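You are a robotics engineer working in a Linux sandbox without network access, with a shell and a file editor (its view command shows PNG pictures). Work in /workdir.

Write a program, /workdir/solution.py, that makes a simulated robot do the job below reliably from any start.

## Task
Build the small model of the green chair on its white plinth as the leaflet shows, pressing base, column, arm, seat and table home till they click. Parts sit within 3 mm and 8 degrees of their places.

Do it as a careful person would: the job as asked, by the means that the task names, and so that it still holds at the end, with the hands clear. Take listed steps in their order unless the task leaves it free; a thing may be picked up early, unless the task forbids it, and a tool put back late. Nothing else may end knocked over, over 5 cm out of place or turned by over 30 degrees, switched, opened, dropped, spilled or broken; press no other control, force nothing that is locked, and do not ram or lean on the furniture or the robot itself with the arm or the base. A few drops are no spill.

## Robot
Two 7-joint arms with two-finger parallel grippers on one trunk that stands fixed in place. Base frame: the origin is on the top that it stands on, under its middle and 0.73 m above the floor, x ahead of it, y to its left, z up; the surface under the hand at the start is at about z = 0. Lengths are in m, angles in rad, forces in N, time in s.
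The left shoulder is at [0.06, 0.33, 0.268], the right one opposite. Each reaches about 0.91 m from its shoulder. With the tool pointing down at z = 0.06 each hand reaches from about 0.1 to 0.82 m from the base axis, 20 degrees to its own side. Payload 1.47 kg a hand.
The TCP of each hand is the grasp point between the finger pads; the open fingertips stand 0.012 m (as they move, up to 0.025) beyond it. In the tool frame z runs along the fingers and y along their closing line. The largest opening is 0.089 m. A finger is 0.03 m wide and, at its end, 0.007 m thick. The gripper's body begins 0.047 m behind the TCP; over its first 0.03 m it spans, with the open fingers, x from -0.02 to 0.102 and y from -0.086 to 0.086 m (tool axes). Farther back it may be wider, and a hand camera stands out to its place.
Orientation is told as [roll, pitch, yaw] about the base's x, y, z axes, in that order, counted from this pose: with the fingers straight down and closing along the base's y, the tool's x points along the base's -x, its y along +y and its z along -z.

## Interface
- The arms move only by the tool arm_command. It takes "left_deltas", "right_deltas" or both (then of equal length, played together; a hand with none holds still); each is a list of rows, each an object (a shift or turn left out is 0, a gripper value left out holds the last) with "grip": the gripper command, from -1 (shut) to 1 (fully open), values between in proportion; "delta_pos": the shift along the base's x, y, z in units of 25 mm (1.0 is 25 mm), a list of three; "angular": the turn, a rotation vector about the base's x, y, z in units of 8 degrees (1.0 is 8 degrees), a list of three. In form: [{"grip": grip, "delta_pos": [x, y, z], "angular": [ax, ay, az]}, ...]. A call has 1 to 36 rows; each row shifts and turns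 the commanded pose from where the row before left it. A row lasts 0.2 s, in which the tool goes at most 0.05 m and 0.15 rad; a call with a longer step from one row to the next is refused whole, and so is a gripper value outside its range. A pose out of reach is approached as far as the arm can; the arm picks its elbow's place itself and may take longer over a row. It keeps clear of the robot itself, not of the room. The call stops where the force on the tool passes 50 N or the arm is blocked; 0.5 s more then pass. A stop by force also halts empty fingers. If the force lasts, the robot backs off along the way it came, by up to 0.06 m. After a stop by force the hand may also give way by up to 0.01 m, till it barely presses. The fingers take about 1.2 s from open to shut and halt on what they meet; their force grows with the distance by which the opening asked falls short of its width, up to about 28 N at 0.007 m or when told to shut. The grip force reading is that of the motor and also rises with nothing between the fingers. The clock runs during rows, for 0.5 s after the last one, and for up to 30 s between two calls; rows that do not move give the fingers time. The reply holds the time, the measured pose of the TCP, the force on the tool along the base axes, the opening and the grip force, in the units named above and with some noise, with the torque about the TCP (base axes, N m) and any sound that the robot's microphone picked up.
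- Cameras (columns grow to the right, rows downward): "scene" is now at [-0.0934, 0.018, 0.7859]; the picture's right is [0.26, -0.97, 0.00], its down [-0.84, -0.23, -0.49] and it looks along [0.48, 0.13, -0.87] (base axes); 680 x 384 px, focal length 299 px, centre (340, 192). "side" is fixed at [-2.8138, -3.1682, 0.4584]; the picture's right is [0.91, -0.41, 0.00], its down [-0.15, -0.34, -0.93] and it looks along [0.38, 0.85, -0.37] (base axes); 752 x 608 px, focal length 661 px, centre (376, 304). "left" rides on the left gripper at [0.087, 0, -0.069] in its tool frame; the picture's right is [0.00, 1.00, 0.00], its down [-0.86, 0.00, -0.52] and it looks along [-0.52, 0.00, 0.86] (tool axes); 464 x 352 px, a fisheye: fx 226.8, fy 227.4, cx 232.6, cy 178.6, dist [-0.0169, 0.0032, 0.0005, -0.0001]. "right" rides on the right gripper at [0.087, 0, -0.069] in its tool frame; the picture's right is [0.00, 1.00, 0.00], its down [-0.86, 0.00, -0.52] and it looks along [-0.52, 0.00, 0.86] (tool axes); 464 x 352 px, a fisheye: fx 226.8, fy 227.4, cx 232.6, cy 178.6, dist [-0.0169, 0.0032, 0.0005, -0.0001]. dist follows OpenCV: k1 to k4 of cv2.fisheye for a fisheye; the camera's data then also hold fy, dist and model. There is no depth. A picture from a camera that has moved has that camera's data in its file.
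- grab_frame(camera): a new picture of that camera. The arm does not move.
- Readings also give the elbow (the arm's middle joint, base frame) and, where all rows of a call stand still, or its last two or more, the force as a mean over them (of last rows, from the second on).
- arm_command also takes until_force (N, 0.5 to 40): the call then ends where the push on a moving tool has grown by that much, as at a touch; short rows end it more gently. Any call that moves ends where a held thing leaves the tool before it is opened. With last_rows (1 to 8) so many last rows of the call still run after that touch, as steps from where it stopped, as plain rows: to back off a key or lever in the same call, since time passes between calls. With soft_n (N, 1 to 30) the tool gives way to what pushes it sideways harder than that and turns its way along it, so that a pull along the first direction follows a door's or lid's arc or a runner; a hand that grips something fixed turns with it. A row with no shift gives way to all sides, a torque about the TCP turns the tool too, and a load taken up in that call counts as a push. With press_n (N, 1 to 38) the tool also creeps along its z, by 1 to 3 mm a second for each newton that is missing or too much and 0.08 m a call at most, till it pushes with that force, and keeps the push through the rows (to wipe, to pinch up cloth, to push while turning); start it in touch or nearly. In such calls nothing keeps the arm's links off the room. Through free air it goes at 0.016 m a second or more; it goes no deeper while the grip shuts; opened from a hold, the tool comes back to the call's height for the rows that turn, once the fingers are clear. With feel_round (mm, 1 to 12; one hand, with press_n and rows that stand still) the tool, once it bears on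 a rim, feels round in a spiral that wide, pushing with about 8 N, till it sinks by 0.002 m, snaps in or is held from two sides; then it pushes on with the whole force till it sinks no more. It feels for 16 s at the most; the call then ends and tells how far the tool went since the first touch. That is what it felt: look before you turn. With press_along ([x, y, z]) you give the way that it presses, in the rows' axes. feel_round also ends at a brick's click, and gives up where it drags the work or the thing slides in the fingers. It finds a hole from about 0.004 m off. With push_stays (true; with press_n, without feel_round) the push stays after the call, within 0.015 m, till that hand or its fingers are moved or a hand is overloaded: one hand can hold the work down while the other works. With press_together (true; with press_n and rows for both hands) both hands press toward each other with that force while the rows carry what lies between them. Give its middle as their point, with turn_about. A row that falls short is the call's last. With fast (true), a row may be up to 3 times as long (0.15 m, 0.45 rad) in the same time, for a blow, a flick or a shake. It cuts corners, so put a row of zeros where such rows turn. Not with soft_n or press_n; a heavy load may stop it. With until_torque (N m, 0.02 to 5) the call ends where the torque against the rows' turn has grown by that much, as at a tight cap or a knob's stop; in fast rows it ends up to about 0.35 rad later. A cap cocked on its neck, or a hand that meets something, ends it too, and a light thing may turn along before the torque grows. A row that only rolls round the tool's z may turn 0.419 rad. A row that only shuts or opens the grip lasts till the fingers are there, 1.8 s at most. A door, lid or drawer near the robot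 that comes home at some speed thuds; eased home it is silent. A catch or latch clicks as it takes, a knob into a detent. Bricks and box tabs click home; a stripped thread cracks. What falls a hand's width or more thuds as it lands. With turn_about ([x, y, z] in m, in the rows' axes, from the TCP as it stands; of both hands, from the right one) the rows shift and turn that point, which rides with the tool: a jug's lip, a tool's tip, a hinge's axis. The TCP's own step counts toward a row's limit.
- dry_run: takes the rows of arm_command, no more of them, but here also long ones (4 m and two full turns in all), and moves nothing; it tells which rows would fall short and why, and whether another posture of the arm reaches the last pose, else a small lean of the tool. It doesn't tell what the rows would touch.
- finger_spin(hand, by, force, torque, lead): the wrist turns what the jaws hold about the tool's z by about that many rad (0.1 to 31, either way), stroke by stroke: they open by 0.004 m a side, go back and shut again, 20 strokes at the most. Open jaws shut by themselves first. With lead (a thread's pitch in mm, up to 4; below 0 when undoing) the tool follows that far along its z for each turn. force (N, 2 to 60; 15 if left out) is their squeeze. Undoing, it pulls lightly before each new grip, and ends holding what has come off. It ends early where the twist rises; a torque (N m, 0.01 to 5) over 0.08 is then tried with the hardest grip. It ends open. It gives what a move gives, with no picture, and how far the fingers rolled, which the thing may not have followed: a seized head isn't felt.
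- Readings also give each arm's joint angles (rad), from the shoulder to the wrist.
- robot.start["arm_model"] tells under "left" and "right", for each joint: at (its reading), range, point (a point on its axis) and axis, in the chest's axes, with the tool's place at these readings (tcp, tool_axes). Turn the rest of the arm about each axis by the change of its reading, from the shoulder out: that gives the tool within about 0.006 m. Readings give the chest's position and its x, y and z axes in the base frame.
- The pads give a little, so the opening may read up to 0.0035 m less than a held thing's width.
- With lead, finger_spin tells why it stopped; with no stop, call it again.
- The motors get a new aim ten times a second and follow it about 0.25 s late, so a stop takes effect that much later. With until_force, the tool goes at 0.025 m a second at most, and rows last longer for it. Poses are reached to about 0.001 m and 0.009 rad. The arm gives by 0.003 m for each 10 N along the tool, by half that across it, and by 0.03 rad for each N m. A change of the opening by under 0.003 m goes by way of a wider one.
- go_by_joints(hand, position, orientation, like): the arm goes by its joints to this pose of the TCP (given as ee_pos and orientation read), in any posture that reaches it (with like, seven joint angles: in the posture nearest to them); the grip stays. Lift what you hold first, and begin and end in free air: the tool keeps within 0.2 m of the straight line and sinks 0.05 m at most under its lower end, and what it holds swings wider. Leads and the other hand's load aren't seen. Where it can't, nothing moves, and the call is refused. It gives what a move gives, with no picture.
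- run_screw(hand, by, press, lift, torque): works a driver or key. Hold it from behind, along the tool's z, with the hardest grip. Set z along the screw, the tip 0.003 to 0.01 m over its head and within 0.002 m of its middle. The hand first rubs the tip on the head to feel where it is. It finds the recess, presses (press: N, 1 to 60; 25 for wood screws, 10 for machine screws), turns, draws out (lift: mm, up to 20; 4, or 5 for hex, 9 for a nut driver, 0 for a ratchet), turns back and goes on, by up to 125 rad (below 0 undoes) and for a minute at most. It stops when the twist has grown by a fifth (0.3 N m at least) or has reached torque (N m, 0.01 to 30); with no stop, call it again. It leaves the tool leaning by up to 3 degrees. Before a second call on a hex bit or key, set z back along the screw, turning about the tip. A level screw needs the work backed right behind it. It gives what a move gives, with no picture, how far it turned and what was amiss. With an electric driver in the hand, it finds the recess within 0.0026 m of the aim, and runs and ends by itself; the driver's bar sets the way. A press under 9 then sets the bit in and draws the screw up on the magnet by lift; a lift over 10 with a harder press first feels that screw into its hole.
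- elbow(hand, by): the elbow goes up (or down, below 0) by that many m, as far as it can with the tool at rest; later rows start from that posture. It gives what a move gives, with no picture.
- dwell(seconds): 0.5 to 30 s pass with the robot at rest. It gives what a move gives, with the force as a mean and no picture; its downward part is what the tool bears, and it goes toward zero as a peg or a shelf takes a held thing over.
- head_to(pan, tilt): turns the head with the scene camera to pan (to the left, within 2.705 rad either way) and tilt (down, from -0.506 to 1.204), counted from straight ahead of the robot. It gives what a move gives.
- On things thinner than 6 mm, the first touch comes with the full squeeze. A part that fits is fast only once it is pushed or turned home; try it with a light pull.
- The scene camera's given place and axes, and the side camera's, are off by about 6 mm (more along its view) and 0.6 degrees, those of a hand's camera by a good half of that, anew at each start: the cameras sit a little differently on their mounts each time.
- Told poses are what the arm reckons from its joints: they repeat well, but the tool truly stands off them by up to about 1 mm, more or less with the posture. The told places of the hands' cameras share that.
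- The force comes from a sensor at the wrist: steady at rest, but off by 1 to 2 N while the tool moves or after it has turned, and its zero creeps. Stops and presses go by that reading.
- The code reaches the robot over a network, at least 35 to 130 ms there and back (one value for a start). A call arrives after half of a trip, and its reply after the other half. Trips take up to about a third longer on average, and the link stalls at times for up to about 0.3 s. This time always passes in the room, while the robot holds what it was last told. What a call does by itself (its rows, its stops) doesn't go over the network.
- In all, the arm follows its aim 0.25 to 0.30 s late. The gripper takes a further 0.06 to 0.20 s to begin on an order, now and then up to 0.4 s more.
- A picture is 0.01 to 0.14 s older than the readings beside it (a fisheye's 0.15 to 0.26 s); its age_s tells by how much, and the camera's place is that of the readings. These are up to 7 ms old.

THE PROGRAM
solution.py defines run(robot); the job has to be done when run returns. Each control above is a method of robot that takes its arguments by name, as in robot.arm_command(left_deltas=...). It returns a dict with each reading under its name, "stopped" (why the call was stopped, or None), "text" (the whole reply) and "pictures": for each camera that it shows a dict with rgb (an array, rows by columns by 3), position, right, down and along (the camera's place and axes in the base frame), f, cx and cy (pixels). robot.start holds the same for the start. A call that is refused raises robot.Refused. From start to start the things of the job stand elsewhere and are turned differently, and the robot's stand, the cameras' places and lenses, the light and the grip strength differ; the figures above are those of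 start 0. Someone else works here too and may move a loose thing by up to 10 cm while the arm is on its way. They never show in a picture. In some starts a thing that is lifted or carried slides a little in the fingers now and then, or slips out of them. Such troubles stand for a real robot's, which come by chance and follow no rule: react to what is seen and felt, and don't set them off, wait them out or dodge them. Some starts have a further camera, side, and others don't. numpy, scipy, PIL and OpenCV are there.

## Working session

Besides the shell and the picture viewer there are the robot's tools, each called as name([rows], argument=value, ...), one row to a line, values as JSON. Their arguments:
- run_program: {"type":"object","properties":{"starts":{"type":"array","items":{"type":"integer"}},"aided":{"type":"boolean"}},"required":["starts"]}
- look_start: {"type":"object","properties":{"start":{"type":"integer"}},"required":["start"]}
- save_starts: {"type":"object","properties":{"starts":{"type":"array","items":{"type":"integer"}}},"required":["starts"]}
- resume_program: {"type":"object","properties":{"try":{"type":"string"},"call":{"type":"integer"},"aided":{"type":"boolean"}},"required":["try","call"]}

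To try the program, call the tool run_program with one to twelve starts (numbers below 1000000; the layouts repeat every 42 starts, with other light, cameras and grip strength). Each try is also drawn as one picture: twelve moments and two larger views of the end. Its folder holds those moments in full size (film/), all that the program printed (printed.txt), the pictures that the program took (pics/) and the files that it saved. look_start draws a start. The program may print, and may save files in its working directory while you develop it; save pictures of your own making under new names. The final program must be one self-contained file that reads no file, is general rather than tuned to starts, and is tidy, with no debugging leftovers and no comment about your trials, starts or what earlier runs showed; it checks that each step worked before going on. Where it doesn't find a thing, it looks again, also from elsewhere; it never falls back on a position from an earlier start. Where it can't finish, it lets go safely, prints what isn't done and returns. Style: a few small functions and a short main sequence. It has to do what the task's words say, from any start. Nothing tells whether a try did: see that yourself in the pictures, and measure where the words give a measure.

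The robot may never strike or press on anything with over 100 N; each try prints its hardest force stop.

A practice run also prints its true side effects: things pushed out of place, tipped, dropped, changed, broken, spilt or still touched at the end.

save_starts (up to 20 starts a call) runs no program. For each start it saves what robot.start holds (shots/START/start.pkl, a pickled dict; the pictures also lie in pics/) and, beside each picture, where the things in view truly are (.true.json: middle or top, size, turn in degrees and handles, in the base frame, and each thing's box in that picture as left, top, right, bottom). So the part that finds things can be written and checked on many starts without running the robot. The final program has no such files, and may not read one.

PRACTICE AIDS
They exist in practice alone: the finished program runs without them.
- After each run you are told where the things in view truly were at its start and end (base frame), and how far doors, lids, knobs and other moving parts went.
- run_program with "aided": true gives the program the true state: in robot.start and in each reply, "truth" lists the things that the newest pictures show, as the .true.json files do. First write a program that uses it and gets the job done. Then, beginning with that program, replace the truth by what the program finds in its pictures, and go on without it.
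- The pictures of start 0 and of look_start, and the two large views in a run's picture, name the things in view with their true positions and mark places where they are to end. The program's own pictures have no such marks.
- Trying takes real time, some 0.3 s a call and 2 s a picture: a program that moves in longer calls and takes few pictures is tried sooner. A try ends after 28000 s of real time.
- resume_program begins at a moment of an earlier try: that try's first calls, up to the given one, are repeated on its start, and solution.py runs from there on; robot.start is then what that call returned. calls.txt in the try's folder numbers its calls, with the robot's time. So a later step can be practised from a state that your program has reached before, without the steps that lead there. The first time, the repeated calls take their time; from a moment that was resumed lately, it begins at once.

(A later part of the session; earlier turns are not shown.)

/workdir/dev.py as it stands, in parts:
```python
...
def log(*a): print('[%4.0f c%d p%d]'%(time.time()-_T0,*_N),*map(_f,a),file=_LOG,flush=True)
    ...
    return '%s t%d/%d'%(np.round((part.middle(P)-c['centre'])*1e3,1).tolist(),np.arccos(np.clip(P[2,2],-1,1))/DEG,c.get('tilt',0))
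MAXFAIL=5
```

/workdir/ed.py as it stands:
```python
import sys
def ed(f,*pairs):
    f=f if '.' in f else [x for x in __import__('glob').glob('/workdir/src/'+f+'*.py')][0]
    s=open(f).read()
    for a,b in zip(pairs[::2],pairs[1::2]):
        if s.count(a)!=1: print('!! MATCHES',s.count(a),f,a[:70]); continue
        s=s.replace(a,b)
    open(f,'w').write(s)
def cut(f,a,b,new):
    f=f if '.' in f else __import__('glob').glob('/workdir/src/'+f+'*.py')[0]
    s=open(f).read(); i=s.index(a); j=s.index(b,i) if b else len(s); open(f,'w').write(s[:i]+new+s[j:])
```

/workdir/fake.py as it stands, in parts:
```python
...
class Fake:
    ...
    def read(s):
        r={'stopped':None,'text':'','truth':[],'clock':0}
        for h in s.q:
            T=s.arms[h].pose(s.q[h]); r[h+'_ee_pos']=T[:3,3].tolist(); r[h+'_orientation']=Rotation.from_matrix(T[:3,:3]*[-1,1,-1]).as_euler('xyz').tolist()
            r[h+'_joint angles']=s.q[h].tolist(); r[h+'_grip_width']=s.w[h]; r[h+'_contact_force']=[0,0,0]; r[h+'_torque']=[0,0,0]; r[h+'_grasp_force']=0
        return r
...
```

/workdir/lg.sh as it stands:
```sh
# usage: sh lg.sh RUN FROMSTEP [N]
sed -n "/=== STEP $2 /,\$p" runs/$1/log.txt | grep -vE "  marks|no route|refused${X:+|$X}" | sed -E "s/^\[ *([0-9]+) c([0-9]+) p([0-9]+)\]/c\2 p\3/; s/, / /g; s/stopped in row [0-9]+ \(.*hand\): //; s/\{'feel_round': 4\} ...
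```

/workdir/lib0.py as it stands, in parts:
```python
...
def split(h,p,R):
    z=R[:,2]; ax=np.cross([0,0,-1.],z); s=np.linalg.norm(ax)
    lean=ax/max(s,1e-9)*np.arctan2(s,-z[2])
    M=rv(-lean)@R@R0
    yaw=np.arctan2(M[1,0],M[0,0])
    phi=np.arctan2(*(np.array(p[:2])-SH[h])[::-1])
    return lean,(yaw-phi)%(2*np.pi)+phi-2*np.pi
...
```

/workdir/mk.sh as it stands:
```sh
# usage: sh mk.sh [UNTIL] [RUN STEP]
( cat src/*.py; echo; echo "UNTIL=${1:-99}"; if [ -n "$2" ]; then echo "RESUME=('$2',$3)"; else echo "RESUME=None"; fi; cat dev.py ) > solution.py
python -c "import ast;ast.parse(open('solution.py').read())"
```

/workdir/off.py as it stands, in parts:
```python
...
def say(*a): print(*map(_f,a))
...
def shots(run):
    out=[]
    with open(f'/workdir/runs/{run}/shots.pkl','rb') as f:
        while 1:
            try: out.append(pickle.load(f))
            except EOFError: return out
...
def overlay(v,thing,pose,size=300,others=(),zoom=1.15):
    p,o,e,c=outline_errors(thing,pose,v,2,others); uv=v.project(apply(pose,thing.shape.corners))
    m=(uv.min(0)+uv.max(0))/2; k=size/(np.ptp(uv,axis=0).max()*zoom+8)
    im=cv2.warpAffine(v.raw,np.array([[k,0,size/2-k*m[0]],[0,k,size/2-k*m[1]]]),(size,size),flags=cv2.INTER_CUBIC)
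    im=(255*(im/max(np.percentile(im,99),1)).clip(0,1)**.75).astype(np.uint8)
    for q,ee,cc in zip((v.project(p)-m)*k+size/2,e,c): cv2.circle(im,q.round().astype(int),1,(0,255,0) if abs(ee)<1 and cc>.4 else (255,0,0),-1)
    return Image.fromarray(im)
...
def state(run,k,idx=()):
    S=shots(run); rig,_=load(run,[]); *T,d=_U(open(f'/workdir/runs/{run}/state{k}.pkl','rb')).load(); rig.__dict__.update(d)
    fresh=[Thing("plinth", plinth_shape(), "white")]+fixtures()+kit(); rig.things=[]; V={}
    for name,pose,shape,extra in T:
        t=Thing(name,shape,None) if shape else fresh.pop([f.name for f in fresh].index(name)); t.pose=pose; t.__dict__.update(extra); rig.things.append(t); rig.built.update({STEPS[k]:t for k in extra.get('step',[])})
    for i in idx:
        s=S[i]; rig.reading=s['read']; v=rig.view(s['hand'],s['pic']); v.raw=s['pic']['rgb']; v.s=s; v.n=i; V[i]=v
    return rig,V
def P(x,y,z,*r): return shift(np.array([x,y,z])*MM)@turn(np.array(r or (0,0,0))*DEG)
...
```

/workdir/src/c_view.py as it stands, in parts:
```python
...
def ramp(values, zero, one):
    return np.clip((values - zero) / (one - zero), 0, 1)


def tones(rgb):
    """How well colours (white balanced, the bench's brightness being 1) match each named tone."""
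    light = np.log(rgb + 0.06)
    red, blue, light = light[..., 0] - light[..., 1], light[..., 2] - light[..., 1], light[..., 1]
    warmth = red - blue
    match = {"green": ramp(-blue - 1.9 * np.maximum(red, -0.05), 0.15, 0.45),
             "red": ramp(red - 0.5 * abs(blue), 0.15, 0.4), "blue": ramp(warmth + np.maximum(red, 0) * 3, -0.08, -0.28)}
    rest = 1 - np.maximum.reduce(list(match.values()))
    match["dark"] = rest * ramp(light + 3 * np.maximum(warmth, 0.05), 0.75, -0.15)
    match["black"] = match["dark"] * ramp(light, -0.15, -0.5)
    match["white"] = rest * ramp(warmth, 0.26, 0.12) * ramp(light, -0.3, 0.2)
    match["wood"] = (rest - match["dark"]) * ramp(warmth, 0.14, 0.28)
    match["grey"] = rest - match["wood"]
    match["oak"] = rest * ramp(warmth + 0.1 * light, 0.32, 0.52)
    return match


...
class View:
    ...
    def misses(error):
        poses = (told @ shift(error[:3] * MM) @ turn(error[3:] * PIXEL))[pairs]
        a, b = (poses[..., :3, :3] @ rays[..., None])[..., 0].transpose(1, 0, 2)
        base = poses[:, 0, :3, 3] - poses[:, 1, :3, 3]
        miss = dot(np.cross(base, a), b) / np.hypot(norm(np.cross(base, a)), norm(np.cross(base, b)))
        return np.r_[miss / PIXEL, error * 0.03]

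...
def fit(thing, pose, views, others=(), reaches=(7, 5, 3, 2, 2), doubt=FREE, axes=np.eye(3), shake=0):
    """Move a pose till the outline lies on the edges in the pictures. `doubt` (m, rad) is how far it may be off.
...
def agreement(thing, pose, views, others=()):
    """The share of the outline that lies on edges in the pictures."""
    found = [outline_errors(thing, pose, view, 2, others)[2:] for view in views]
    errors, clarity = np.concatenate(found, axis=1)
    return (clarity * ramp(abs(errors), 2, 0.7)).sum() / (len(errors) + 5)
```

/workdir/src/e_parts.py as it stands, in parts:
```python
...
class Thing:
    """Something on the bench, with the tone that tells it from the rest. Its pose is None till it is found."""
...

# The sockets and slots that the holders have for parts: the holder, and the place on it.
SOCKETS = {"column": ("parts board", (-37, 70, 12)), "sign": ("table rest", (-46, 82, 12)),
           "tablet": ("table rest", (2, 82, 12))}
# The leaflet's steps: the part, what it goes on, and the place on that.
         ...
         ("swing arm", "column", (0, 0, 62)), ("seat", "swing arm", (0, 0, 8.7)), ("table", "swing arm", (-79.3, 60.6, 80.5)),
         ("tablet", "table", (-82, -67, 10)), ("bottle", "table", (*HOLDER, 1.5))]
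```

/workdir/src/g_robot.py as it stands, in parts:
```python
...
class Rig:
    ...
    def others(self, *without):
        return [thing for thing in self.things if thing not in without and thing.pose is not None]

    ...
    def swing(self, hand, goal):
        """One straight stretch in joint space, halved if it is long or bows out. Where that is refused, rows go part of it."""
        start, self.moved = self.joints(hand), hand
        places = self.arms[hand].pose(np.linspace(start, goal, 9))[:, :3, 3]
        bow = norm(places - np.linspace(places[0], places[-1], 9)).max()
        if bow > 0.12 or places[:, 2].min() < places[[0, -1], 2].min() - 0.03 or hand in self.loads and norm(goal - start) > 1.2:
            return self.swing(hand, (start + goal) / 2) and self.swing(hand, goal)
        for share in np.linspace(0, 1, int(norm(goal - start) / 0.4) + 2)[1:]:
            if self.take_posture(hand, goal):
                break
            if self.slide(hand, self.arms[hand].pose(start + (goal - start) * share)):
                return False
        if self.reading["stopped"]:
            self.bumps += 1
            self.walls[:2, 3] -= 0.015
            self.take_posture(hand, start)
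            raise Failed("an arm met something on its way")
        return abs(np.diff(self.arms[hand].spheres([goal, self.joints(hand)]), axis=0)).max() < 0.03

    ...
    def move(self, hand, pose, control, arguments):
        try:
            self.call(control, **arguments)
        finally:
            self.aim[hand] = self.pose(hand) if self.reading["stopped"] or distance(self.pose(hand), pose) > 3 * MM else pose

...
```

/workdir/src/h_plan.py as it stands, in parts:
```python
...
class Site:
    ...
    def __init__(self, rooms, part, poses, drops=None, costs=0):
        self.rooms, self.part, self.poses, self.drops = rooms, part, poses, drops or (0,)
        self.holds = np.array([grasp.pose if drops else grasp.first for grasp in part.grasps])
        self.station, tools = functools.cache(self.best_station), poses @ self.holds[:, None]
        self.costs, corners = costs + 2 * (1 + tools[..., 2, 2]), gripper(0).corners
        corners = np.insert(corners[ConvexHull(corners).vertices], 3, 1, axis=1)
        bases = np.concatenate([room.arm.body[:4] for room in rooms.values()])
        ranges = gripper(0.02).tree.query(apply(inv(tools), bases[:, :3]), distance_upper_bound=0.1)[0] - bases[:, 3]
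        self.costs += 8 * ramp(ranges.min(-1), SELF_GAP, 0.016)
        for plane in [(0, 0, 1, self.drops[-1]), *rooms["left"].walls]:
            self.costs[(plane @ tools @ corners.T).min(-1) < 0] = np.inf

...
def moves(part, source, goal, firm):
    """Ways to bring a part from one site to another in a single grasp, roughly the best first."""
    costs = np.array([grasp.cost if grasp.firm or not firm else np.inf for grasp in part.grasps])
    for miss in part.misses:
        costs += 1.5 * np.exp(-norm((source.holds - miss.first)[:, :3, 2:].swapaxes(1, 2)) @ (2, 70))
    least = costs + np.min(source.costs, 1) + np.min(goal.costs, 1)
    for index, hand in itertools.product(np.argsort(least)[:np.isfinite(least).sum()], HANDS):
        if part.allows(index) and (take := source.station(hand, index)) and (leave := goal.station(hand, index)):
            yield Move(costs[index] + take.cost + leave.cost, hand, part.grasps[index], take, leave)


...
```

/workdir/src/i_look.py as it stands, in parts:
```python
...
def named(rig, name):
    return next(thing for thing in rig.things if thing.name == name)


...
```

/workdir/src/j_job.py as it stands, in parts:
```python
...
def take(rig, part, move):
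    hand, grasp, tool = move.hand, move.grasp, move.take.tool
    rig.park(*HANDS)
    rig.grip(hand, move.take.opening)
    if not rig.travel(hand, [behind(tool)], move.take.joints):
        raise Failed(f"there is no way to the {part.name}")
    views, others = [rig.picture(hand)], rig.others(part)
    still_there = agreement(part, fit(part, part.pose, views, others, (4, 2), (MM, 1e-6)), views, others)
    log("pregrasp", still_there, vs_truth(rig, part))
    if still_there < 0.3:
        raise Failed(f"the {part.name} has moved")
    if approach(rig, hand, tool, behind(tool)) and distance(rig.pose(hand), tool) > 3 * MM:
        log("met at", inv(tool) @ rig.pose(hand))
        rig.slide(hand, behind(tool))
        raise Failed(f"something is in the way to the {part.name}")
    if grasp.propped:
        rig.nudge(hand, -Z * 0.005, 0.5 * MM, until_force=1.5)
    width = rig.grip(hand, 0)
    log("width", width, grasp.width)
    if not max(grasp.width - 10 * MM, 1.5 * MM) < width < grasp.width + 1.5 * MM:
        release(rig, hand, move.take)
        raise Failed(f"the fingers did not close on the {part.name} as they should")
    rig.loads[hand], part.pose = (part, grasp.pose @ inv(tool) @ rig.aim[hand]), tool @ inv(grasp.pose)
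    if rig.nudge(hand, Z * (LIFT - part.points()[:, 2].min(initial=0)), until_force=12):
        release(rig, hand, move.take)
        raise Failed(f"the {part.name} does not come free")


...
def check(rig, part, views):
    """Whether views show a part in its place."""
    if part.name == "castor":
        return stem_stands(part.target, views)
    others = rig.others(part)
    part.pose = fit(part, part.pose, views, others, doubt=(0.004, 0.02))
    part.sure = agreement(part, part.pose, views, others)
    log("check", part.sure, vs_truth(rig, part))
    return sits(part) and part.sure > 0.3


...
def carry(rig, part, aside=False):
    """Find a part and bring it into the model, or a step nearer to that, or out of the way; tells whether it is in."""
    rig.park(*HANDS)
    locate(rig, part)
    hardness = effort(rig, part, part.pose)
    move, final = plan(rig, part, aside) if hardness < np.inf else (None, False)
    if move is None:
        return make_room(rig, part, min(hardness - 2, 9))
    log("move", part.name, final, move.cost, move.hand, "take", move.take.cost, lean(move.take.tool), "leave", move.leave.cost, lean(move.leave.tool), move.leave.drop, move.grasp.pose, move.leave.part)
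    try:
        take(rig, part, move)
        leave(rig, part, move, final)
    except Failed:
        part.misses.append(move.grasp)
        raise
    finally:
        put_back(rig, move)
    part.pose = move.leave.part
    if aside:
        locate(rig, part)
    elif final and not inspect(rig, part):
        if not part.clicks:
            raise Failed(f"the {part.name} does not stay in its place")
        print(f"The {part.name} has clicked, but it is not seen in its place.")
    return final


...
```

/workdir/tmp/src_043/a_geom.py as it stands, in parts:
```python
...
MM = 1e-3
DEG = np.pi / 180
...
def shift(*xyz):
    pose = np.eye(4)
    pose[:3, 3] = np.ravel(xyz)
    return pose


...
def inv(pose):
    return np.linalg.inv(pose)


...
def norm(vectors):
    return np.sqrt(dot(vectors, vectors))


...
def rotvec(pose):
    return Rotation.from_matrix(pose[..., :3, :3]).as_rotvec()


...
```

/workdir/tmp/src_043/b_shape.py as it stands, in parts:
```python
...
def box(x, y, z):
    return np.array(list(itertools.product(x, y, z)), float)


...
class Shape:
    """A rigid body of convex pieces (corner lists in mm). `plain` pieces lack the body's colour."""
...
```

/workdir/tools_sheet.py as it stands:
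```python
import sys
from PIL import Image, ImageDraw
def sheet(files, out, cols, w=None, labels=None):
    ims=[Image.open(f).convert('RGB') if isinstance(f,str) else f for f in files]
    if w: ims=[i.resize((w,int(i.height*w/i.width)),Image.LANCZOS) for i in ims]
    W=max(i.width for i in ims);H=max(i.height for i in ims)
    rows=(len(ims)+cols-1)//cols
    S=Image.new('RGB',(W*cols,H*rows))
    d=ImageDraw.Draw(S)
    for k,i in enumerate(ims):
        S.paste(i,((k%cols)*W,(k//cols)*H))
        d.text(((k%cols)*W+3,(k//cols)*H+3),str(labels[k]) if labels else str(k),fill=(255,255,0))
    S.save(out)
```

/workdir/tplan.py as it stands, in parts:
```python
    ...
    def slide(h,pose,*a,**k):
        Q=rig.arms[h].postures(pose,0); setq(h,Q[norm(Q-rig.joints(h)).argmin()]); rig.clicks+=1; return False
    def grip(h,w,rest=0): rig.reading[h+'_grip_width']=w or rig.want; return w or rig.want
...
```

View /workdir/tmp/a.png

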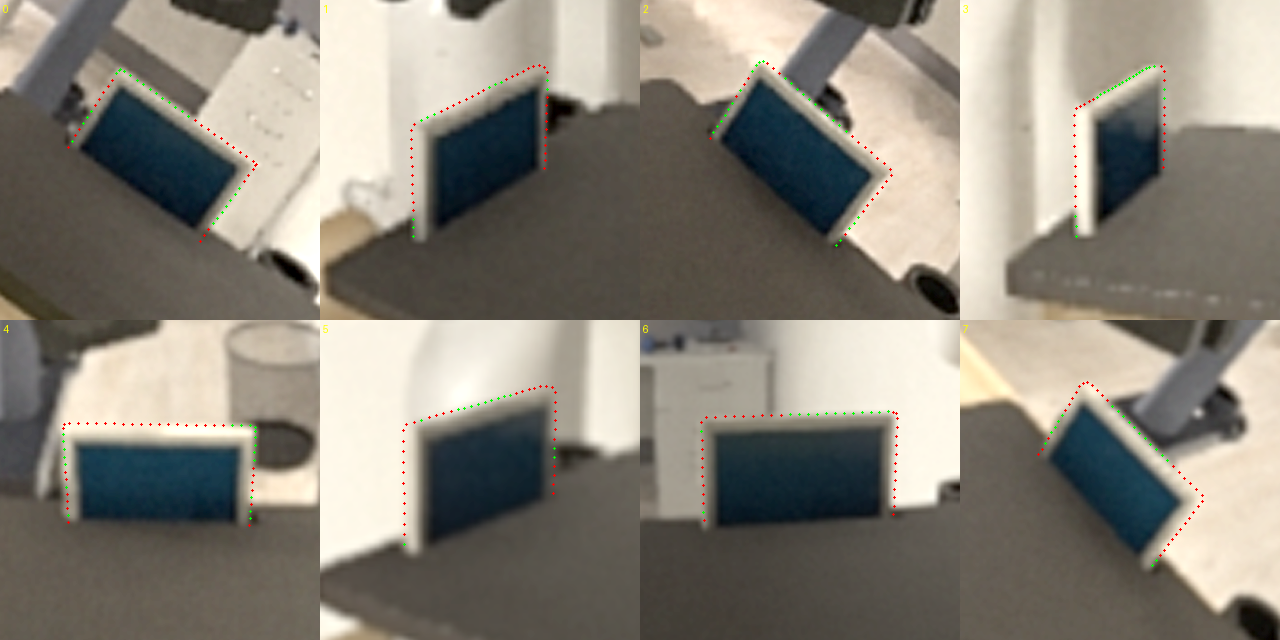

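```bash
cd /workdir && export OMP_NUM_THREADS=1 && python - <<'E'
from ed import *
ed('c','''    match["oak"] = ''','''    match["screen"] = np.maximum(match["blue"], ramp(light, 0.1, -0.4))
    match["oak"] = ''')
E
cat > tmp/tb.py <<'E'
import sys; sys.path.insert(0,'/workdir')
from off import *
ims=[]
hw,top=map(float,sys.argv[1:3])
for run,idxs,y in (('046_start17',[[173,174],[175,176,177,178],[189,190]],100),('046_start18',[[150,151],[152,153,154,155],[167,168]],97),('046_start11',[[143,144],[156,157]],99),('046_start20',[[134,135],[147,148]],99),('046_start22',[[147,148],[159,160]],199)):
  rig,VV=state(run,12,sum(idxs,[])); t=named(rig,'tablet'); sc=Thing('screen',Shape([box((1.9,2),(-hw,hw),(3,top))]),'screen')
  for idx in idxs:
    V=[VV[i] for i in idx]; o=rig.others(t); p=fit(sc,t.target,V,o,doubt=(.004,.02))
    say(run,y,p,agreement(sc,p,V,o))
    ims.append(overlay(V[0],sc,p,220,o,1.5).rotate(180))
sheet(ims,'tmp/a.png',6)
E
python tmp/tb.py 24 32.2
```

```text
046_start17 100 <[246.9, 99.9, 200.8] [0.3, 0.2, -0.4]> 0.8259
046_start17 100 <[247.5, 99.5, 201.5] [-0.0, 0.7, -0.4]> 0.7769
046_start17 100 <[249.8, 100.6, 204.6] [0.1, 1.7, -0.0]> 0.3247
046_start18 97 <[246.8, 96.7, 200.9] [0.4, 0.2, -0.4]> 0.8023
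046_start18 97 <[247.6, 97.1, 200.9] [0.2, 0.5, -1.0]> 0.7549
046_start18 97 <[247.6, 96.2, 200.5] [-0.0, 0.1, -0.1]> 0.4217
046_start11 99 <[247.5, 97.9, 200.8] [-0.4, -0.0, 0.1]> 0.8044
046_start11 99 <[248.3, 97.9, 203.0] [-0.6, 1.4, 0.2]> 0.3333
046_start20 99 <[246.6, 99.5, 200.5] [-0.1, 0.5, -0.3]> 0.8227
046_start20 99 <[250.1, 98.7, 203.7] [0.1, 0.1, -0.3]> 0.06353
046_start22 199 <[249.9, 198.8, 202.2] [0.3, 0.4, -0.0]> 0.2862
046_start22 199 <[248.2, 199.1, 199.3] [-0.1, 0.0, -0.3]> 0.3516
```

View /workdir/tmp/a.png

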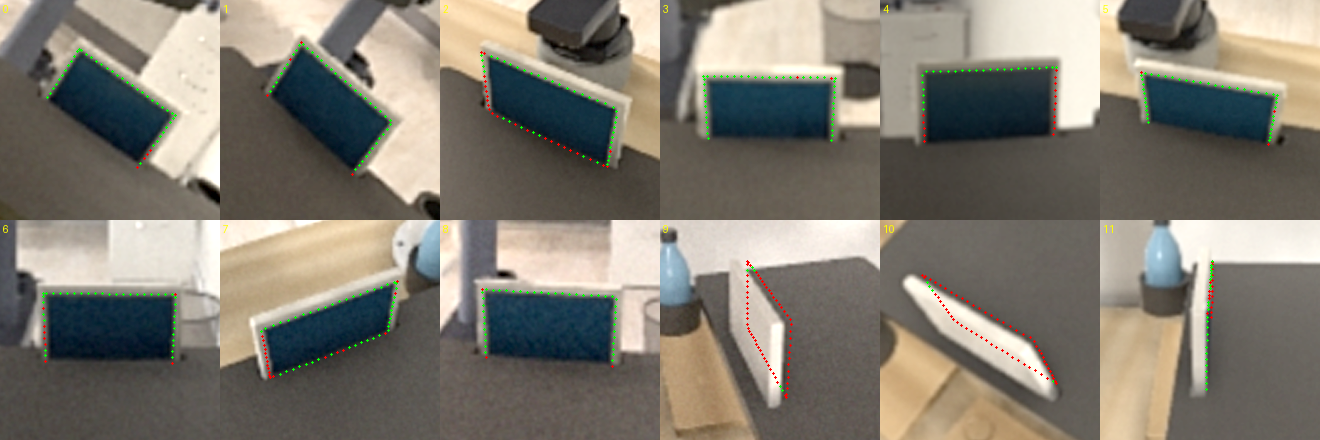

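```bash
cd /workdir && python - <<'E'
from ed import *
ed('j','''    others = rig.others(part)
    part.pose = fit(part, part.pose, views, others, doubt=(0.004, 0.02))
    part.sure = agreement(part, part.pose, views, others)
    log("check"''','''    others, features = rig.others(part), [part] + [SCREEN] * (part.name == "tablet")
    fits = {feature: fit(feature, part.pose, views, others, doubt=(0.004, 0.02)) for feature in features}
    part.sure, part.pose = max(((agreement(*row, views, others), row[1]) for row in fits.items()), key=lambda row: row[0])
    log("check"''',
'part.misses.append(move.grasp)','part.misses.append(move.take.tool)',
'''    if not max(grasp.width - 10 * MM, 1.5 * MM) < width < grasp.width + 1.5 * MM:
''','''    if not max(grasp.width - 10 * MM, 1.5 * MM) < width < grasp.width + 1.5 * MM:
        if part.name == "column":  # caught by its corners: roll it a little
            rig.grip(hand, move.take.opening)
            rig.slide(hand, rig.aim[hand] @ shift(Y * 0.007), 0.002, until_force=2)
''')
ed('e','(-82, -67, 10)','(-82.2, -67.5, 10)','''

# The sockets and slots''','''

SCREEN = Thing("screen", Shape([box((1.9, 2), (-24, 24), (3, 32))]), "screen")
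# The sockets and slots''')
ed('h','''    for miss in part.misses:
        costs += 1.5 * np.exp(-norm((source.holds - miss.first)[:, :3, 2:].swapaxes(1, 2)) @ (2, 70))
''','',
'''        for plane in [(0, 0, 1''','''        for miss in part.misses:
            unlike = norm(np.cross(tools[..., :3, 1:3], miss[:3, 1:3], axis=-2).swapaxes(-1, -2)) @ (3, 1)
            self.costs += 1.5 * np.exp(-unlike - norm((tools - miss)[..., :3, 3]) / 0.02)
        for plane in [(0, 0, 1''')
ed('g','''        if self.reading["stopped"]:
            self.bumps''','''        if self.reading["stopped"] and "left the tool" not in self.reading["stopped"]:
            self.bumps''')
E
python - <<'E'
import numpy as np
t=np.random.rand(5,7,4,4); m=np.random.rand(4,4)
print(np.cross(t[..., :3, 1:3], m[:3, 1:3], axis=-2).shape, np.allclose(np.cross(t[..., :3, 1:3], m[:3, 1:3], axis=-2)[1,2,:,0],np.cross(t[1,2,:3,1],m[:3,1])), np.__version__)
E
sed -i 's/^MAXFAIL=5/MAXFAIL=6/' dev.py; sh mk.sh; df -h /workdir | tail -1; du -sh runs
```

```text
(5, 7, 3, 2) True 2.3.5
/dev/vda        252G  5.8G   76G   8% /
3.9G	runs
```

run_program(starts=[1,2,4,12,14,26,40], aided=true)

```text
start 1: the program ran to its end; ended at 1999 s after 1121 calls; force stops 0; side effects: none; picture: runs/047_start1/film.png
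truly, at the start (base frame, m): model castor middle [0.182, -0.105, 0.011], turned 8.0 degrees; model castor middle [0.202, 0.096, 0.011], turned -166.0 degrees; model castor middle [0.184, 0.317, 0.011], turned 163.0 degrees; model castor middle [0.15, 0.072, 0.011], turned 69.0 degrees; model castor middle [0.287, 0.15, 0.011], turned 68.0 degrees; model tablet middle [0.276, -0.085, 0.03], turned -90.0 degrees; model bottle middle [0.18, 0.03, 0.023], turned -175.0 degrees; model sign middle [0.228, -0.085, 0.027], turned -90.0 degrees; model star base middle [0.442, -0.131, 0.022], turned -90.0 degrees; model column middle [0.324, 0.419, 0.051], turned -90.0 degrees; model swing arm middle [0.168, 0.414, 0.009], turned -103.0 degrees; model seat middle [0.429, 0.247, 0.068], turned 168.0 degrees; model table middle [0.272, -0.215, 0.027], turned -90.0 degrees; model table rest middle [0.274, -0.168, 0.014], turned -90.0 degrees; model parts board middle [0.361, 0.349, 0.014], turned -90.0 degrees; board marker middle [0.342, -0.339, 0.071], turned -90.0 degrees
truly, at the end (base frame, m): model castor middle [0.344, 0.151, 0.027], turned 68.0 degrees; model tablet middle [0.248, 0.098, 0.219], turned -90.0 degrees; model bottle middle [0.226, 0.161, 0.217], turned 129.0 degrees; model sign middle [0.31, 0.104, 0.031], turned -90.0 degrees; model star base middle [0.411, 0.097, 0.054], turned -162.0 degrees; model swing arm middle [0.37, 0.133, 0.155], turned -90.0 degrees; model seat middle [0.414, 0.104, 0.18], turned -90.0 degrees; model table middle [0.277, 0.112, 0.2], turned -90.0 degrees; lamp post middle [0.434, -0.401, 0.097], turned -90.0 degrees
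truly, parts that move: display table bottle holder slides from 0 (shut) to 86 (open) mm: 0 at the start, 0 to 0 on the way, 0 at the end

start 2: the program ran to its end; ended at 4669 s after 2406 calls; force stops 0; side effects: none; picture: runs/047_start2/film.png
truly, at the start (base frame, m): model castor middle [0.182, 0.116, 0.011], turned 51.0 degrees; model castor middle [0.152, 0.335, 0.011], turned 53.0 degrees; model castor middle [0.292, 0.324, 0.011], turned -149.0 degrees; model castor middle [0.234, 0.299, 0.025], turned -171.0 degrees; model castor middle [0.188, 0.413, 0.011], turned 115.0 degrees; model tablet middle [0.209, 0.01, 0.03], turned -92.0 degrees; model bottle middle [0.153, 0.262, 0.023], turned 62.0 degrees; model sign middle [0.161, 0.011, 0.027], turned -92.0 degrees; model star base middle [0.471, -0.108, 0.022], turned -178.0 degrees; model column middle [0.336, 0.536, 0.051], turned -95.0 degrees; model swing arm middle [0.281, 0.43, 0.056], turned -95.0 degrees; model seat middle [0.422, 0.342, 0.069], turned 165.0 degrees; model table middle [0.133, -0.106, 0.019], turned -8.0 degrees; leaflet middle [0.635, 0.204, 0.133], turned -90.0 degrees; board marker middle [0.342, -0.239, 0.071], turned -90.0 degrees; model parts board middle [0.367, 0.463, 0.014], turned -95.0 degrees
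truly, at the end (base frame, m): model castor middle [0.433, 0.28, 0.027], turned -72.0 degrees; model tablet middle [0.247, 0.198, 0.219], turned -90.0 degrees; model bottle middle [0.225, 0.259, 0.217], turned -150.0 degrees; model sign middle [0.31, 0.204, 0.031], turned -90.0 degrees; model star base middle [0.403, 0.2, 0.054], turned 126.0 degrees; model swing arm middle [0.369, 0.233, 0.155], turned -89.0 degrees; model seat middle [0.414, 0.204, 0.18], turned -90.0 degrees; model table middle [0.275, 0.211, 0.2], turned -90.0 degrees; lamp post middle [0.434, -0.301, 0.097], turned -90.0 degrees
truly, parts that move: display table bottle holder slides from 0 (shut) to 86 (open) mm: 0 at the start, 0 to 0 on the way, 0 at the end

start 4: the program ran to its end; ended at 1872 s after 1027 calls; force stops 0; side effects: none; picture: runs/047_start4/film.png
truly, at the start (base frame, m): model castor middle [0.148, 0.04, 0.011], turned 103.0 degrees; model castor middle [0.189, -0.008, 0.011], turned 1.0 degrees; model castor middle [0.177, 0.082, 0.011], turned -169.0 degrees; model castor middle [0.163, 0.317, 0.011], turned 166.0 degrees; model castor middle [0.197, 0.215, 0.011], turned 49.0 degrees; model tablet middle [0.286, -0.079, 0.03], turned -89.0 degrees; model bottle middle [0.16, 0.152, 0.023], turned -21.0 degrees; model sign middle [0.238, -0.08, 0.027], turned -89.0 degrees; model star base middle [0.442, -0.131, 0.022], turned -90.0 degrees; model column middle [0.338, 0.406, 0.051], turned -89.0 degrees; model swing arm middle [0.229, 0.409, 0.055], turned 124.0 degrees; model seat middle [0.398, 0.248, 0.07], turned 104.0 degrees; model table middle [0.228, -0.196, 0.022], turned -10.0 degrees; model parts board middle [0.377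, 0.336, 0.014], turned -89.0 degrees; leaflet middle [0.635, 0.104, 0.133], turned -90.0 degrees; castor strip middle [0.239, 0.104, 0.007], turned -90.0 degrees
truly, at the end (base frame, m): model tablet middle [0.248, 0.098, 0.219], turned -90.0 degrees; model bottle middle [0.227, 0.16, 0.217], turned 163.0 degrees; model sign middle [0.309, 0.104, 0.031], turned -90.0 degrees; model star base middle [0.411, 0.097, 0.054], turned -162.0 degrees; model swing arm middle [0.37, 0.133, 0.155], turned -90.0 degrees; model seat middle [0.414, 0.104, 0.18], turned -90.0 degrees; model table middle [0.277, 0.112, 0.2], turned -90.0 degrees; lamp post middle [0.434, -0.401, 0.097], turned -90.0 degrees
truly, parts that move: display table bottle holder slides from 0 (shut) to 86 (open) mm: 0 at the start, 0 to 0 on the way, 0 at the end

start 12: the program ran to its end; ended at 1559 s after 896 calls; force stops 0; side effects: none; picture: runs/047_start12/film.png
truly, at the start (base frame, m): model castor middle [0.175, 0.103, 0.011], turned -160.0 degrees; model castor middle [0.181, -0.124, 0.011], turned 44.0 degrees; model castor middle [0.286, 0.106, 0.011], turned 28.0 degrees; model castor middle [0.283, 0.028, 0.011], turned -73.0 degrees; model castor middle [0.186, -0.018, 0.011], turned -88.0 degrees; model tablet middle [0.276, -0.086, 0.03], turned -90.0 degrees; model bottle middle [0.297, -0.017, 0.023], turned 140.0 degrees; model sign middle [0.228, -0.086, 0.027], turned -90.0 degrees; model star base middle [0.442, -0.131, 0.022], turned -90.0 degrees; model column middle [0.284, 0.436, 0.051], turned -94.0 degrees; model swing arm middle [0.211, 0.384, 0.015], turned 4.0 degrees; model seat middle [0.372, 0.241, 0.07], turned -172.0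 degrees; model table middle [0.272, -0.215, 0.027], turned -90.0 degrees; model table rest middle [0.274, -0.168, 0.014], turned -90.0 degrees; model parts board middle [0.316, 0.364, 0.014], turned -94.0 degrees; leaflet middle [0.635, 0.104, 0.133], turned -90.0 degrees
truly, at the end (base frame, m): model castor middle [0.344, 0.151, 0.027], turned -61.0 degrees; model tablet middle [0.248, 0.1, 0.219], turned -91.0 degrees; model bottle middle [0.227, 0.162, 0.217], turned 10.0 degrees; model sign middle [0.31, 0.104, 0.031], turned -90.0 degrees; model star base middle [0.403, 0.109, 0.054], turned 53.0 degrees; model swing arm middle [0.37, 0.134, 0.155], turned -91.0 degrees; model seat middle [0.414, 0.104, 0.18], turned -90.0 degrees; model table middle [0.277, 0.113, 0.2], turned -90.0 degrees; lamp post middle [0.434, -0.401, 0.097], turned -90.0 degrees
truly, parts that move: display table bottle holder slides from 0 (shut) to 86 (open) mm: 0 at the start, 0 to 0 on the way, 0 at the end

start 14: the program ran to its end; ended at 1678 s after 958 calls; force stops 0; side effects: none; picture: runs/047_start14/film.png
truly, at the start (base frame, m): model castor middle [0.257, 0.16, 0.023], turned 26.0 degrees; model castor middle [0.184, 0.057, 0.011], turned -68.0 degrees; model castor middle [0.16, 0.268, 0.011], turned -2.0 degrees; model castor middle [0.153, 0.196, 0.011], turned 166.0 degrees; model castor middle [0.139, -0.003, 0.011], turned -5.0 degrees; model tablet middle [0.276, -0.086, 0.03], turned -90.0 degrees; model bottle middle [0.272, -0.032, 0.023], turned 5.0 degrees; model sign middle [0.228, -0.086, 0.027], turned -90.0 degrees; model star base middle [0.439, -0.111, 0.022], turned -92.0 degrees; model column middle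 [0.308, 0.408, 0.051], turned -88.0 degrees; model swing arm middle [0.267, 0.295, 0.056], turned -88.0 degrees; model seat middle [0.416, 0.332, 0.077], turned -88.0 degrees; model table middle [0.207, -0.205, 0.017], turned -174.0 degrees; leaflet middle [0.634, 0.01, 0.133], turned -90.0 degrees; model parts board middle [0.348, 0.339, 0.014], turned -88.0 degrees; model table rest middle [0.274, -0.169, 0.014], turned -90.0 degrees
truly, at the end (base frame, m): model castor middle [0.434, 0.18, 0.027], turned 145.0 degrees; model castor middle [0.489, 0.104, 0.027], turned -89.0 degrees; model castor middle [0.344, 0.151, 0.027], turned 29.0 degrees; model tablet middle [0.249, 0.1, 0.219], turned -90.0 degrees; model bottle middle [0.227, 0.162, 0.217], turned -83.0 degrees; model sign middle [0.31, 0.104, 0.031], turned -90.0 degrees; model star base middle [0.411, 0.111, 0.054], turned -18.0 degrees; model swing arm middle [0.371, 0.134, 0.155], turned -92.0 degrees; model seat middle [0.414, 0.104, 0.18], turned -90.0 degrees; model table middle [0.278, 0.114, 0.2], turned -90.0 degrees; lamp post middle [0.434, -0.401, 0.097], turned -90.0 degrees
truly, parts that move: display table bottle holder slides from 0 (shut) to 86 (open) mm: 0 at the start, 0 to 0 on the way, 0 at the end

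start 26: the program ran to its end; ended at 1950 s after 1027 calls; force stops 0; side effects: none; picture: runs/047_start26/film.png
truly, at the start (base frame, m): model castor middle [0.226, 0.132, 0.023], turned 43.0 degrees; model castor middle [0.176, 0.05, 0.008], turned -96.0 degrees; model castor middle [0.136, 0.059, 0.011], turned 126.0 degrees; model castor middle [0.15, -0.136, 0.011], turned -149.0 degrees; model castor middle [0.144, 0.128, 0.011], turned -19.0 degrees; model tablet middle [0.276, -0.086, 0.03], turned -90.0 degrees; model bottle middle [0.356, -0.019, 0.023], turned -93.0 degrees; model sign middle [0.228, -0.086, 0.027], turned -90.0 degrees; model star base middle [0.431, -0.131, 0.022], turned -90.0 degrees; model column middle [0.324, 0.419, 0.051], turned -90.0 degrees; model swing arm middle [0.244, 0.272, 0.055], turned 159.0 degrees; model seat middle [0.408, 0.239, 0.065], turned 91.0 degrees; model table middle [0.272, -0.216, 0.027], turned -90.0 degrees; model table rest middle [0.274, -0.169, 0.014], turned -90.0 degrees; model parts board middle [0.361, 0.349, 0.014], turned -90.0 degrees; board marker middle [0.342, -0.339, 0.071], turned -90.0 degrees
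truly, at the end (base frame, m): model castor middle [0.433, 0.18, 0.027], turned 86.0 degrees; model tablet middle [0.249, 0.101, 0.219], turned -90.0 degrees; model bottle middle [0.228, 0.163, 0.217], turned -140.0 degrees; model sign middle [0.31, 0.104, 0.031], turned -90.0 degrees; model star base middle [0.411, 0.097, 0.054], turned -162.0 degrees; model swing arm middle [0.371, 0.134, 0.155], turned -92.0 degrees; model seat middle [0.414, 0.104, 0.18], turned -91.0 degrees; model table middle [0.278, 0.114, 0.2], turned -90.0 degrees; lamp post middle [0.434, -0.401, 0.097], turned -90.0 degrees
truly, parts that move: display table bottle holder slides from 0 (shut) to 86 (open) mm: 0 at the start, 0 to 0 on the way, 0 at the end

start 40: the program ran to its end; ended at 2086 s after 1111 calls; force stops 0; side effects: none; picture: runs/047_start40/film.png
truly, at the start (base frame, m): model castor middle [0.434, -0.016, 0.011], turned 57.0 degrees; model castor middle [0.278, 0.186, 0.023], turned -102.0 degrees; model castor middle [0.165, -0.142, 0.011], turned 81.0 degrees; model castor middle [0.238, 0.179, 0.023], turned 77.0 degrees; model castor middle [0.191, 0.075, 0.008], turned 154.0 degrees; model tablet middle [0.262, -0.084, 0.03], turned -86.0 degrees; model bottle middle [0.178, 0.155, 0.023], turned 164.0 degrees; model sign middle [0.214, -0.087, 0.027], turned -86.0 degrees; model star base middle [0.442, -0.131, 0.022], turned -90.0 degrees; model column middle [0.328, 0.404, 0.051], turned -92.0 degrees; model swing arm middle [0.278, 0.329, 0.055], turned 74.0 degrees; model seat middle [0.428, 0.394, 0.07], turned -4.0 degrees; model table middle [0.275, -0.211, 0.027], turned -176.0 degrees; model parts board middle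 [0.364, 0.333, 0.014], turned -92.0 degrees; model table rest middle [0.266, -0.166, 0.014], turned -86.0 degrees; board marker middle [0.342, -0.339, 0.071], turned -90.0 degrees
truly, at the end (base frame, m): model tablet middle [0.247, 0.096, 0.219], turned -90.0 degrees; model bottle middle [0.225, 0.16, 0.217], turned 136.0 degrees; model sign middle [0.31, 0.104, 0.031], turned -90.0 degrees; model star base middle [0.403, 0.108, 0.054], turned 54.0 degrees; model swing arm middle [0.37, 0.133, 0.155], turned -90.0 degrees; model seat middle [0.414, 0.104, 0.18], turned -90.0 degrees; model table middle [0.276, 0.111, 0.2], turned -90.0 degrees; lamp post middle [0.434, -0.401, 0.097], turned -90.0 degrees
truly, parts that move: display table bottle holder slides from 0 (shut) to 86 (open) mm: 0 at the start, 0 to 0 on the way, 0 at the end
```

```bash
cd /workdir; for r in 1 2 4 12 14 26 40; do echo "-- $r"; X="pregrasp|stem|width" W=130 sh lg.sh 047_start$r 7 200 | sed '/STEP 9/,$d' | grep -E "sits\? col|hand|lowered|pressed|sits|heard" | tail -5; done; ls runs/047_start26/ runs/047_start26/film | head -30
```

```text
-- 1
c805 p161 in hand 0.80 0.86 <[0.4 -1.0 0.4] [-0.1 -0.9 -0.5]>
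c807 p161 heard snap
c807 p161 lowered [-0.85 -0.36 1.10] [0.0 -0.5 -2.7]
c808 p161 pressed 3 {} [-0.55 -0.26 1.00] [-1.6 0.6 2.6] None
c816 p163 sits? swing arm [0.24 -0.08 0.16] 0.21
-- 2
c1508 p367 in hand 0.71 0.84 <[0.9 0.8 0.6] [-0.2 -1.1 -0.3]>
c1510 p367 lowered [0.85 -0.06 14.59] [0.1 -0.4 1.0]
c1511 p367 heard snap
c1511 p367 pressed 3 F [1.05 -0.76 -0.40] [0.1 -0.3 1.0] sank
c1519 p369 sits? swing arm [0.78 0.07 -0.93] 0.55
-- 4
c658 p128 in hand 0.75 0.92 <[-0.2 1.8 -0.6] [-1.3 0.8 1.3]>
c660 p128 lowered [-0.39 0.27 14.61] [-0.5 -0.1 -0.7]
c661 p128 heard snap
c661 p128 pressed 3 F [-0.69 0.37 -0.18] [-0.9 -0.7 -1.0] sank
c669 p130 sits? swing arm [-0.55 -0.33 0.73] 0.35
-- 12
c610 p122 in hand 0.66 0.90 <[-0.8 -1.5 0.4] [-0.4 -0.7 -0.2]>
c612 p122 lowered [0.03 0.00 15.51] [0.0 -0.5 -0.3]
c613 p122 heard snap
c613 p122 pressed 3 F [-0.46 -0.59 0.21] [-0.1 -0.2 0.9] sank
c621 p124 sits? swing arm [-0.16 -1.35 0.40] 0.99
-- 14
c650 p139 in hand 0.32 0.65 <[1.8 -0.8 0.9] [-0.1 -0.3 0.7]>
c652 p139 lowered [0.51 -0.39 15.71] [1.4 1.0 -1.3]
c653 p139 heard snap
c653 p139 pressed 3 F [0.91 0.80 1.41] [0.7 0.6 0.8] sank
c661 p141 sits? swing arm [0.19 0.27 0.44] 1.56
-- 26
c732 p142 in hand 0.40 0.87 <[-2.5 -0.3 -0.9] [-0.2 -0.4 -0.8]>
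c734 p142 lowered [0.51 0.02 15.91] [0.1 -0.9 0.6]
c735 p142 heard snap
c735 p142 pressed 3 F [0.61 -1.37 0.31] [-0.4 -0.1 0.3] sank
c743 p144 sits? swing arm [-0.20 -0.48 -0.67] 1.77
-- 40
c625 p121 in hand 0.52 0.67 <[0.4 0.8 1.2] [0.7 -0.1 0.2]>
c627 p121 lowered [1.09 0.48 16.22] [1.5 0.4 -1.0]
c628 p121 heard snap
c628 p121 pressed 3 F [1.49 0.98 2.22] [0.1 -0.4 0.6] sank
c637 p123 sits? swing arm [0.97 -0.32 1.72] 0.71
runs/047_start26/:
calls.txt
film
film.png
log.txt
moves.txt
pics
printed.txt
shots.pkl
solution.py
state0.pkl
state1.pkl
state10.pkl
state11.pkl
state12.pkl
state2.pkl
state3.pkl
state4.pkl
state5.pkl
state6.pkl
state7.pkl
state8.pkl
state9.pkl

runs/047_start26/film:
00_0s.png
01_48s.png
02_95s.png
03_186s.png
04_288s.png
```

View /workdir/runs/047_start26/film.png

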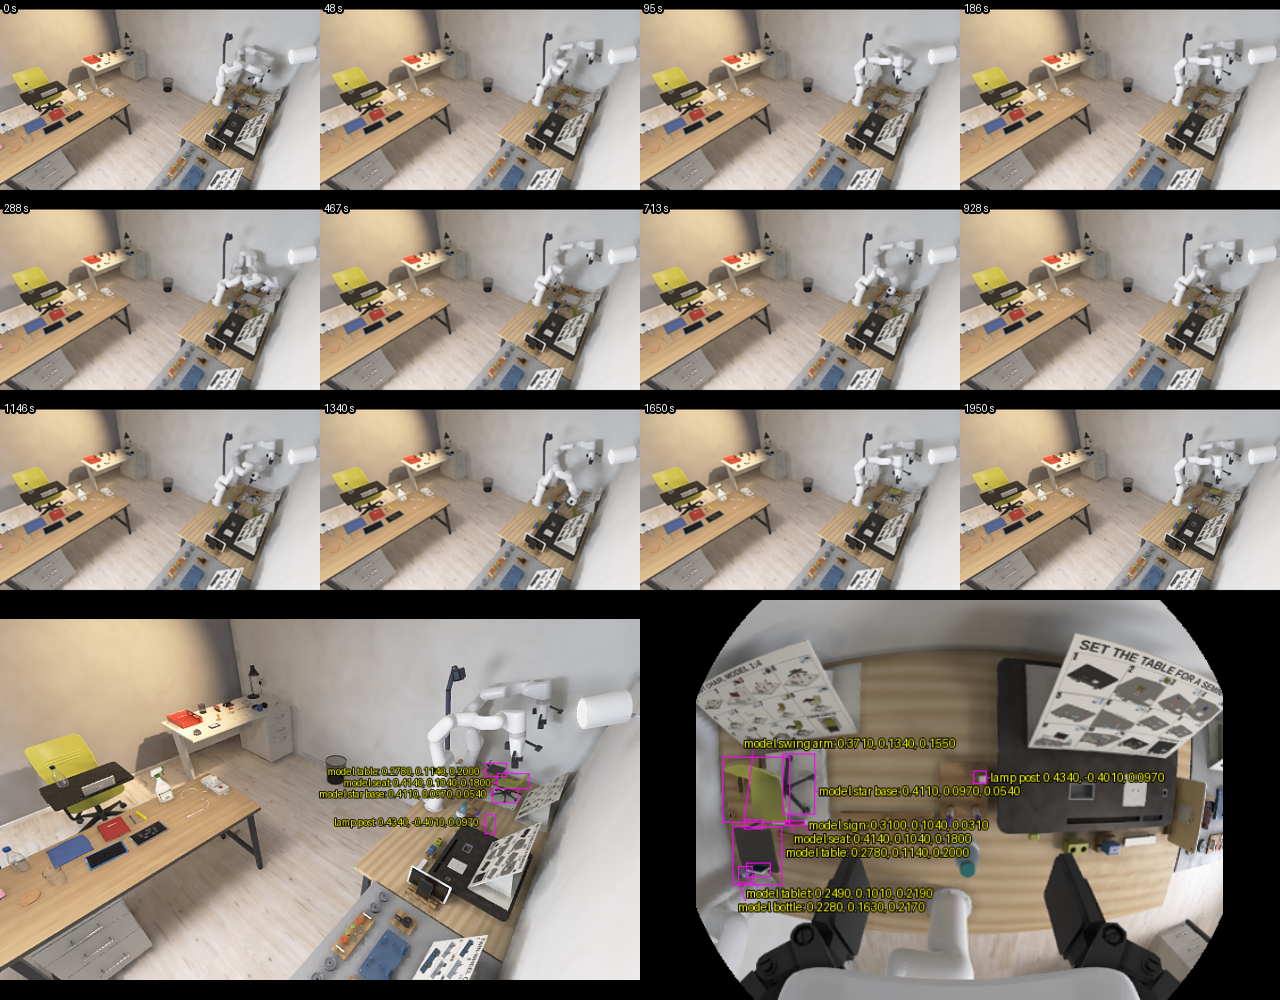

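```bash
cd /workdir && export OMP_NUM_THREADS=1 && cat > tmp/yw.py <<'E'
import sys,re; sys.path.insert(0,'/workdir')
from off import *
for run in sys.argv[1:]:
    L=open(f'runs/{run}/log.txt').read().split('=== STEP 8')[1].split('=== STEP 9')[0]
    c,p=map(int,re.findall(r'c(\d+) p(\d+)\] in hand',L)[-1]); cs=int(re.findall(r'c(\d+) p\d+\] heard snap',L)[-1])
    mv=re.findall(r'move swing arm True.*<\[(.*)\] \[(.*)\]> <\[(.*)\] \[(.*)\]>',L)[-1]; g=P(*eval(mv[0]),*eval(mv[1])); tg=P(*eval(mv[2]),*eval(mv[3]))
    ih=re.findall(r'in hand .*<\[(.*)\] \[(.*)\]>',L)[-1]; d=P(*eval(ih[0]),*eval(ih[1]))
    M={int(l.split()[0]):l for l in open(f'runs/{run}/moves.txt')}
    def tool(k):
        m=re.search(r'<\[(.*?)\] \[(.*?)\]>',M[k]); return P(*eval(m[1]),*eval(m[2]))
    S=shots(run); tr=lambda i,n:[t.get('yaw',t.get('turn')) for t in S[i]['truth'] if t['name'].endswith(n)]
    print(run,'grasp',(g[:3,3]*1e3).round(),'col',tr(p-1,'column'),'in hand true',tr(p-1,'swing arm'),'tgt %.1f'%(rotvec(tg)[2]/DEG),'est',[round(rotvec(tool(k)@inv(g)@d)[2]/DEG,1).item() for k in range(c+1,cs+1)],'end',tr(p+1,'swing arm'))
E
python tmp/yw.py 047_start{1,2,4,12,14,26,40} 046_start{11,17,18,20,22}
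```

```text
047_start1 grasp [-12.  34.  16.] col [-178.0] in hand true [-91.0] tgt 0.0 est [0.0, -0.1] end [-90.0]
047_start2 grasp [-14.  38.  10.] col [90.0] in hand true [-90.0] tgt -0.1 est [-0.0, 0.0, 0.6] end [-89.0]
047_start4 grasp [-29.  -2.  15.] col [90.0] in hand true [-88.0] tgt -0.1 est [-0.4, -0.2, -0.2] end [-90.0]
047_start12 grasp [-34.  -2.   4.] col [90.0] in hand true [-90.0] tgt -0.2 est [-0.3, -0.3, -1.0] end [-91.0]
047_start14 grasp [-24.  18.  26.] col [90.0] in hand true [-90.0] tgt -0.1 est [-0.2, -0.0, -1.0] end [-92.0]
047_start26 grasp [-9. 31. 16.] col [90.0] in hand true [-91.0] tgt -0.1 est [-0.3, -0.4, -1.9] end [-92.0]
047_start40 grasp [-24.  18.  27.] col [90.0] in hand true [-90.0] tgt -0.1 est [-0.0, 0.0, 0.3] end [-90.0]
046_start11 grasp [-21.  16.  27.] col [0.0] in hand true [-90.0] tgt -0.1 est [-0.1, -0.1, -0.6] end [-91.0]
046_start17 grasp [-12.  35.  10.] col [90.0] in hand true [-90.0] tgt -0.1 est [-0.4, -0.4] end [-91.0]
046_start18 grasp [-24.  18.  26.] col [90.0] in hand true [-90.0] tgt -0.2 est [0.3, 0.3] end [-90.0]
046_start20 grasp [-24.  18.  27.] col [90.0] in hand true [-90.0] tgt -0.1 est [-0.2, -0.5, -0.0] end [-90.0]
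046_start22 grasp [-12.  35.  10.] col [0.0] in hand true [-90.0] tgt 0.1 est [0.1, 0.2] end [-90.0]
```

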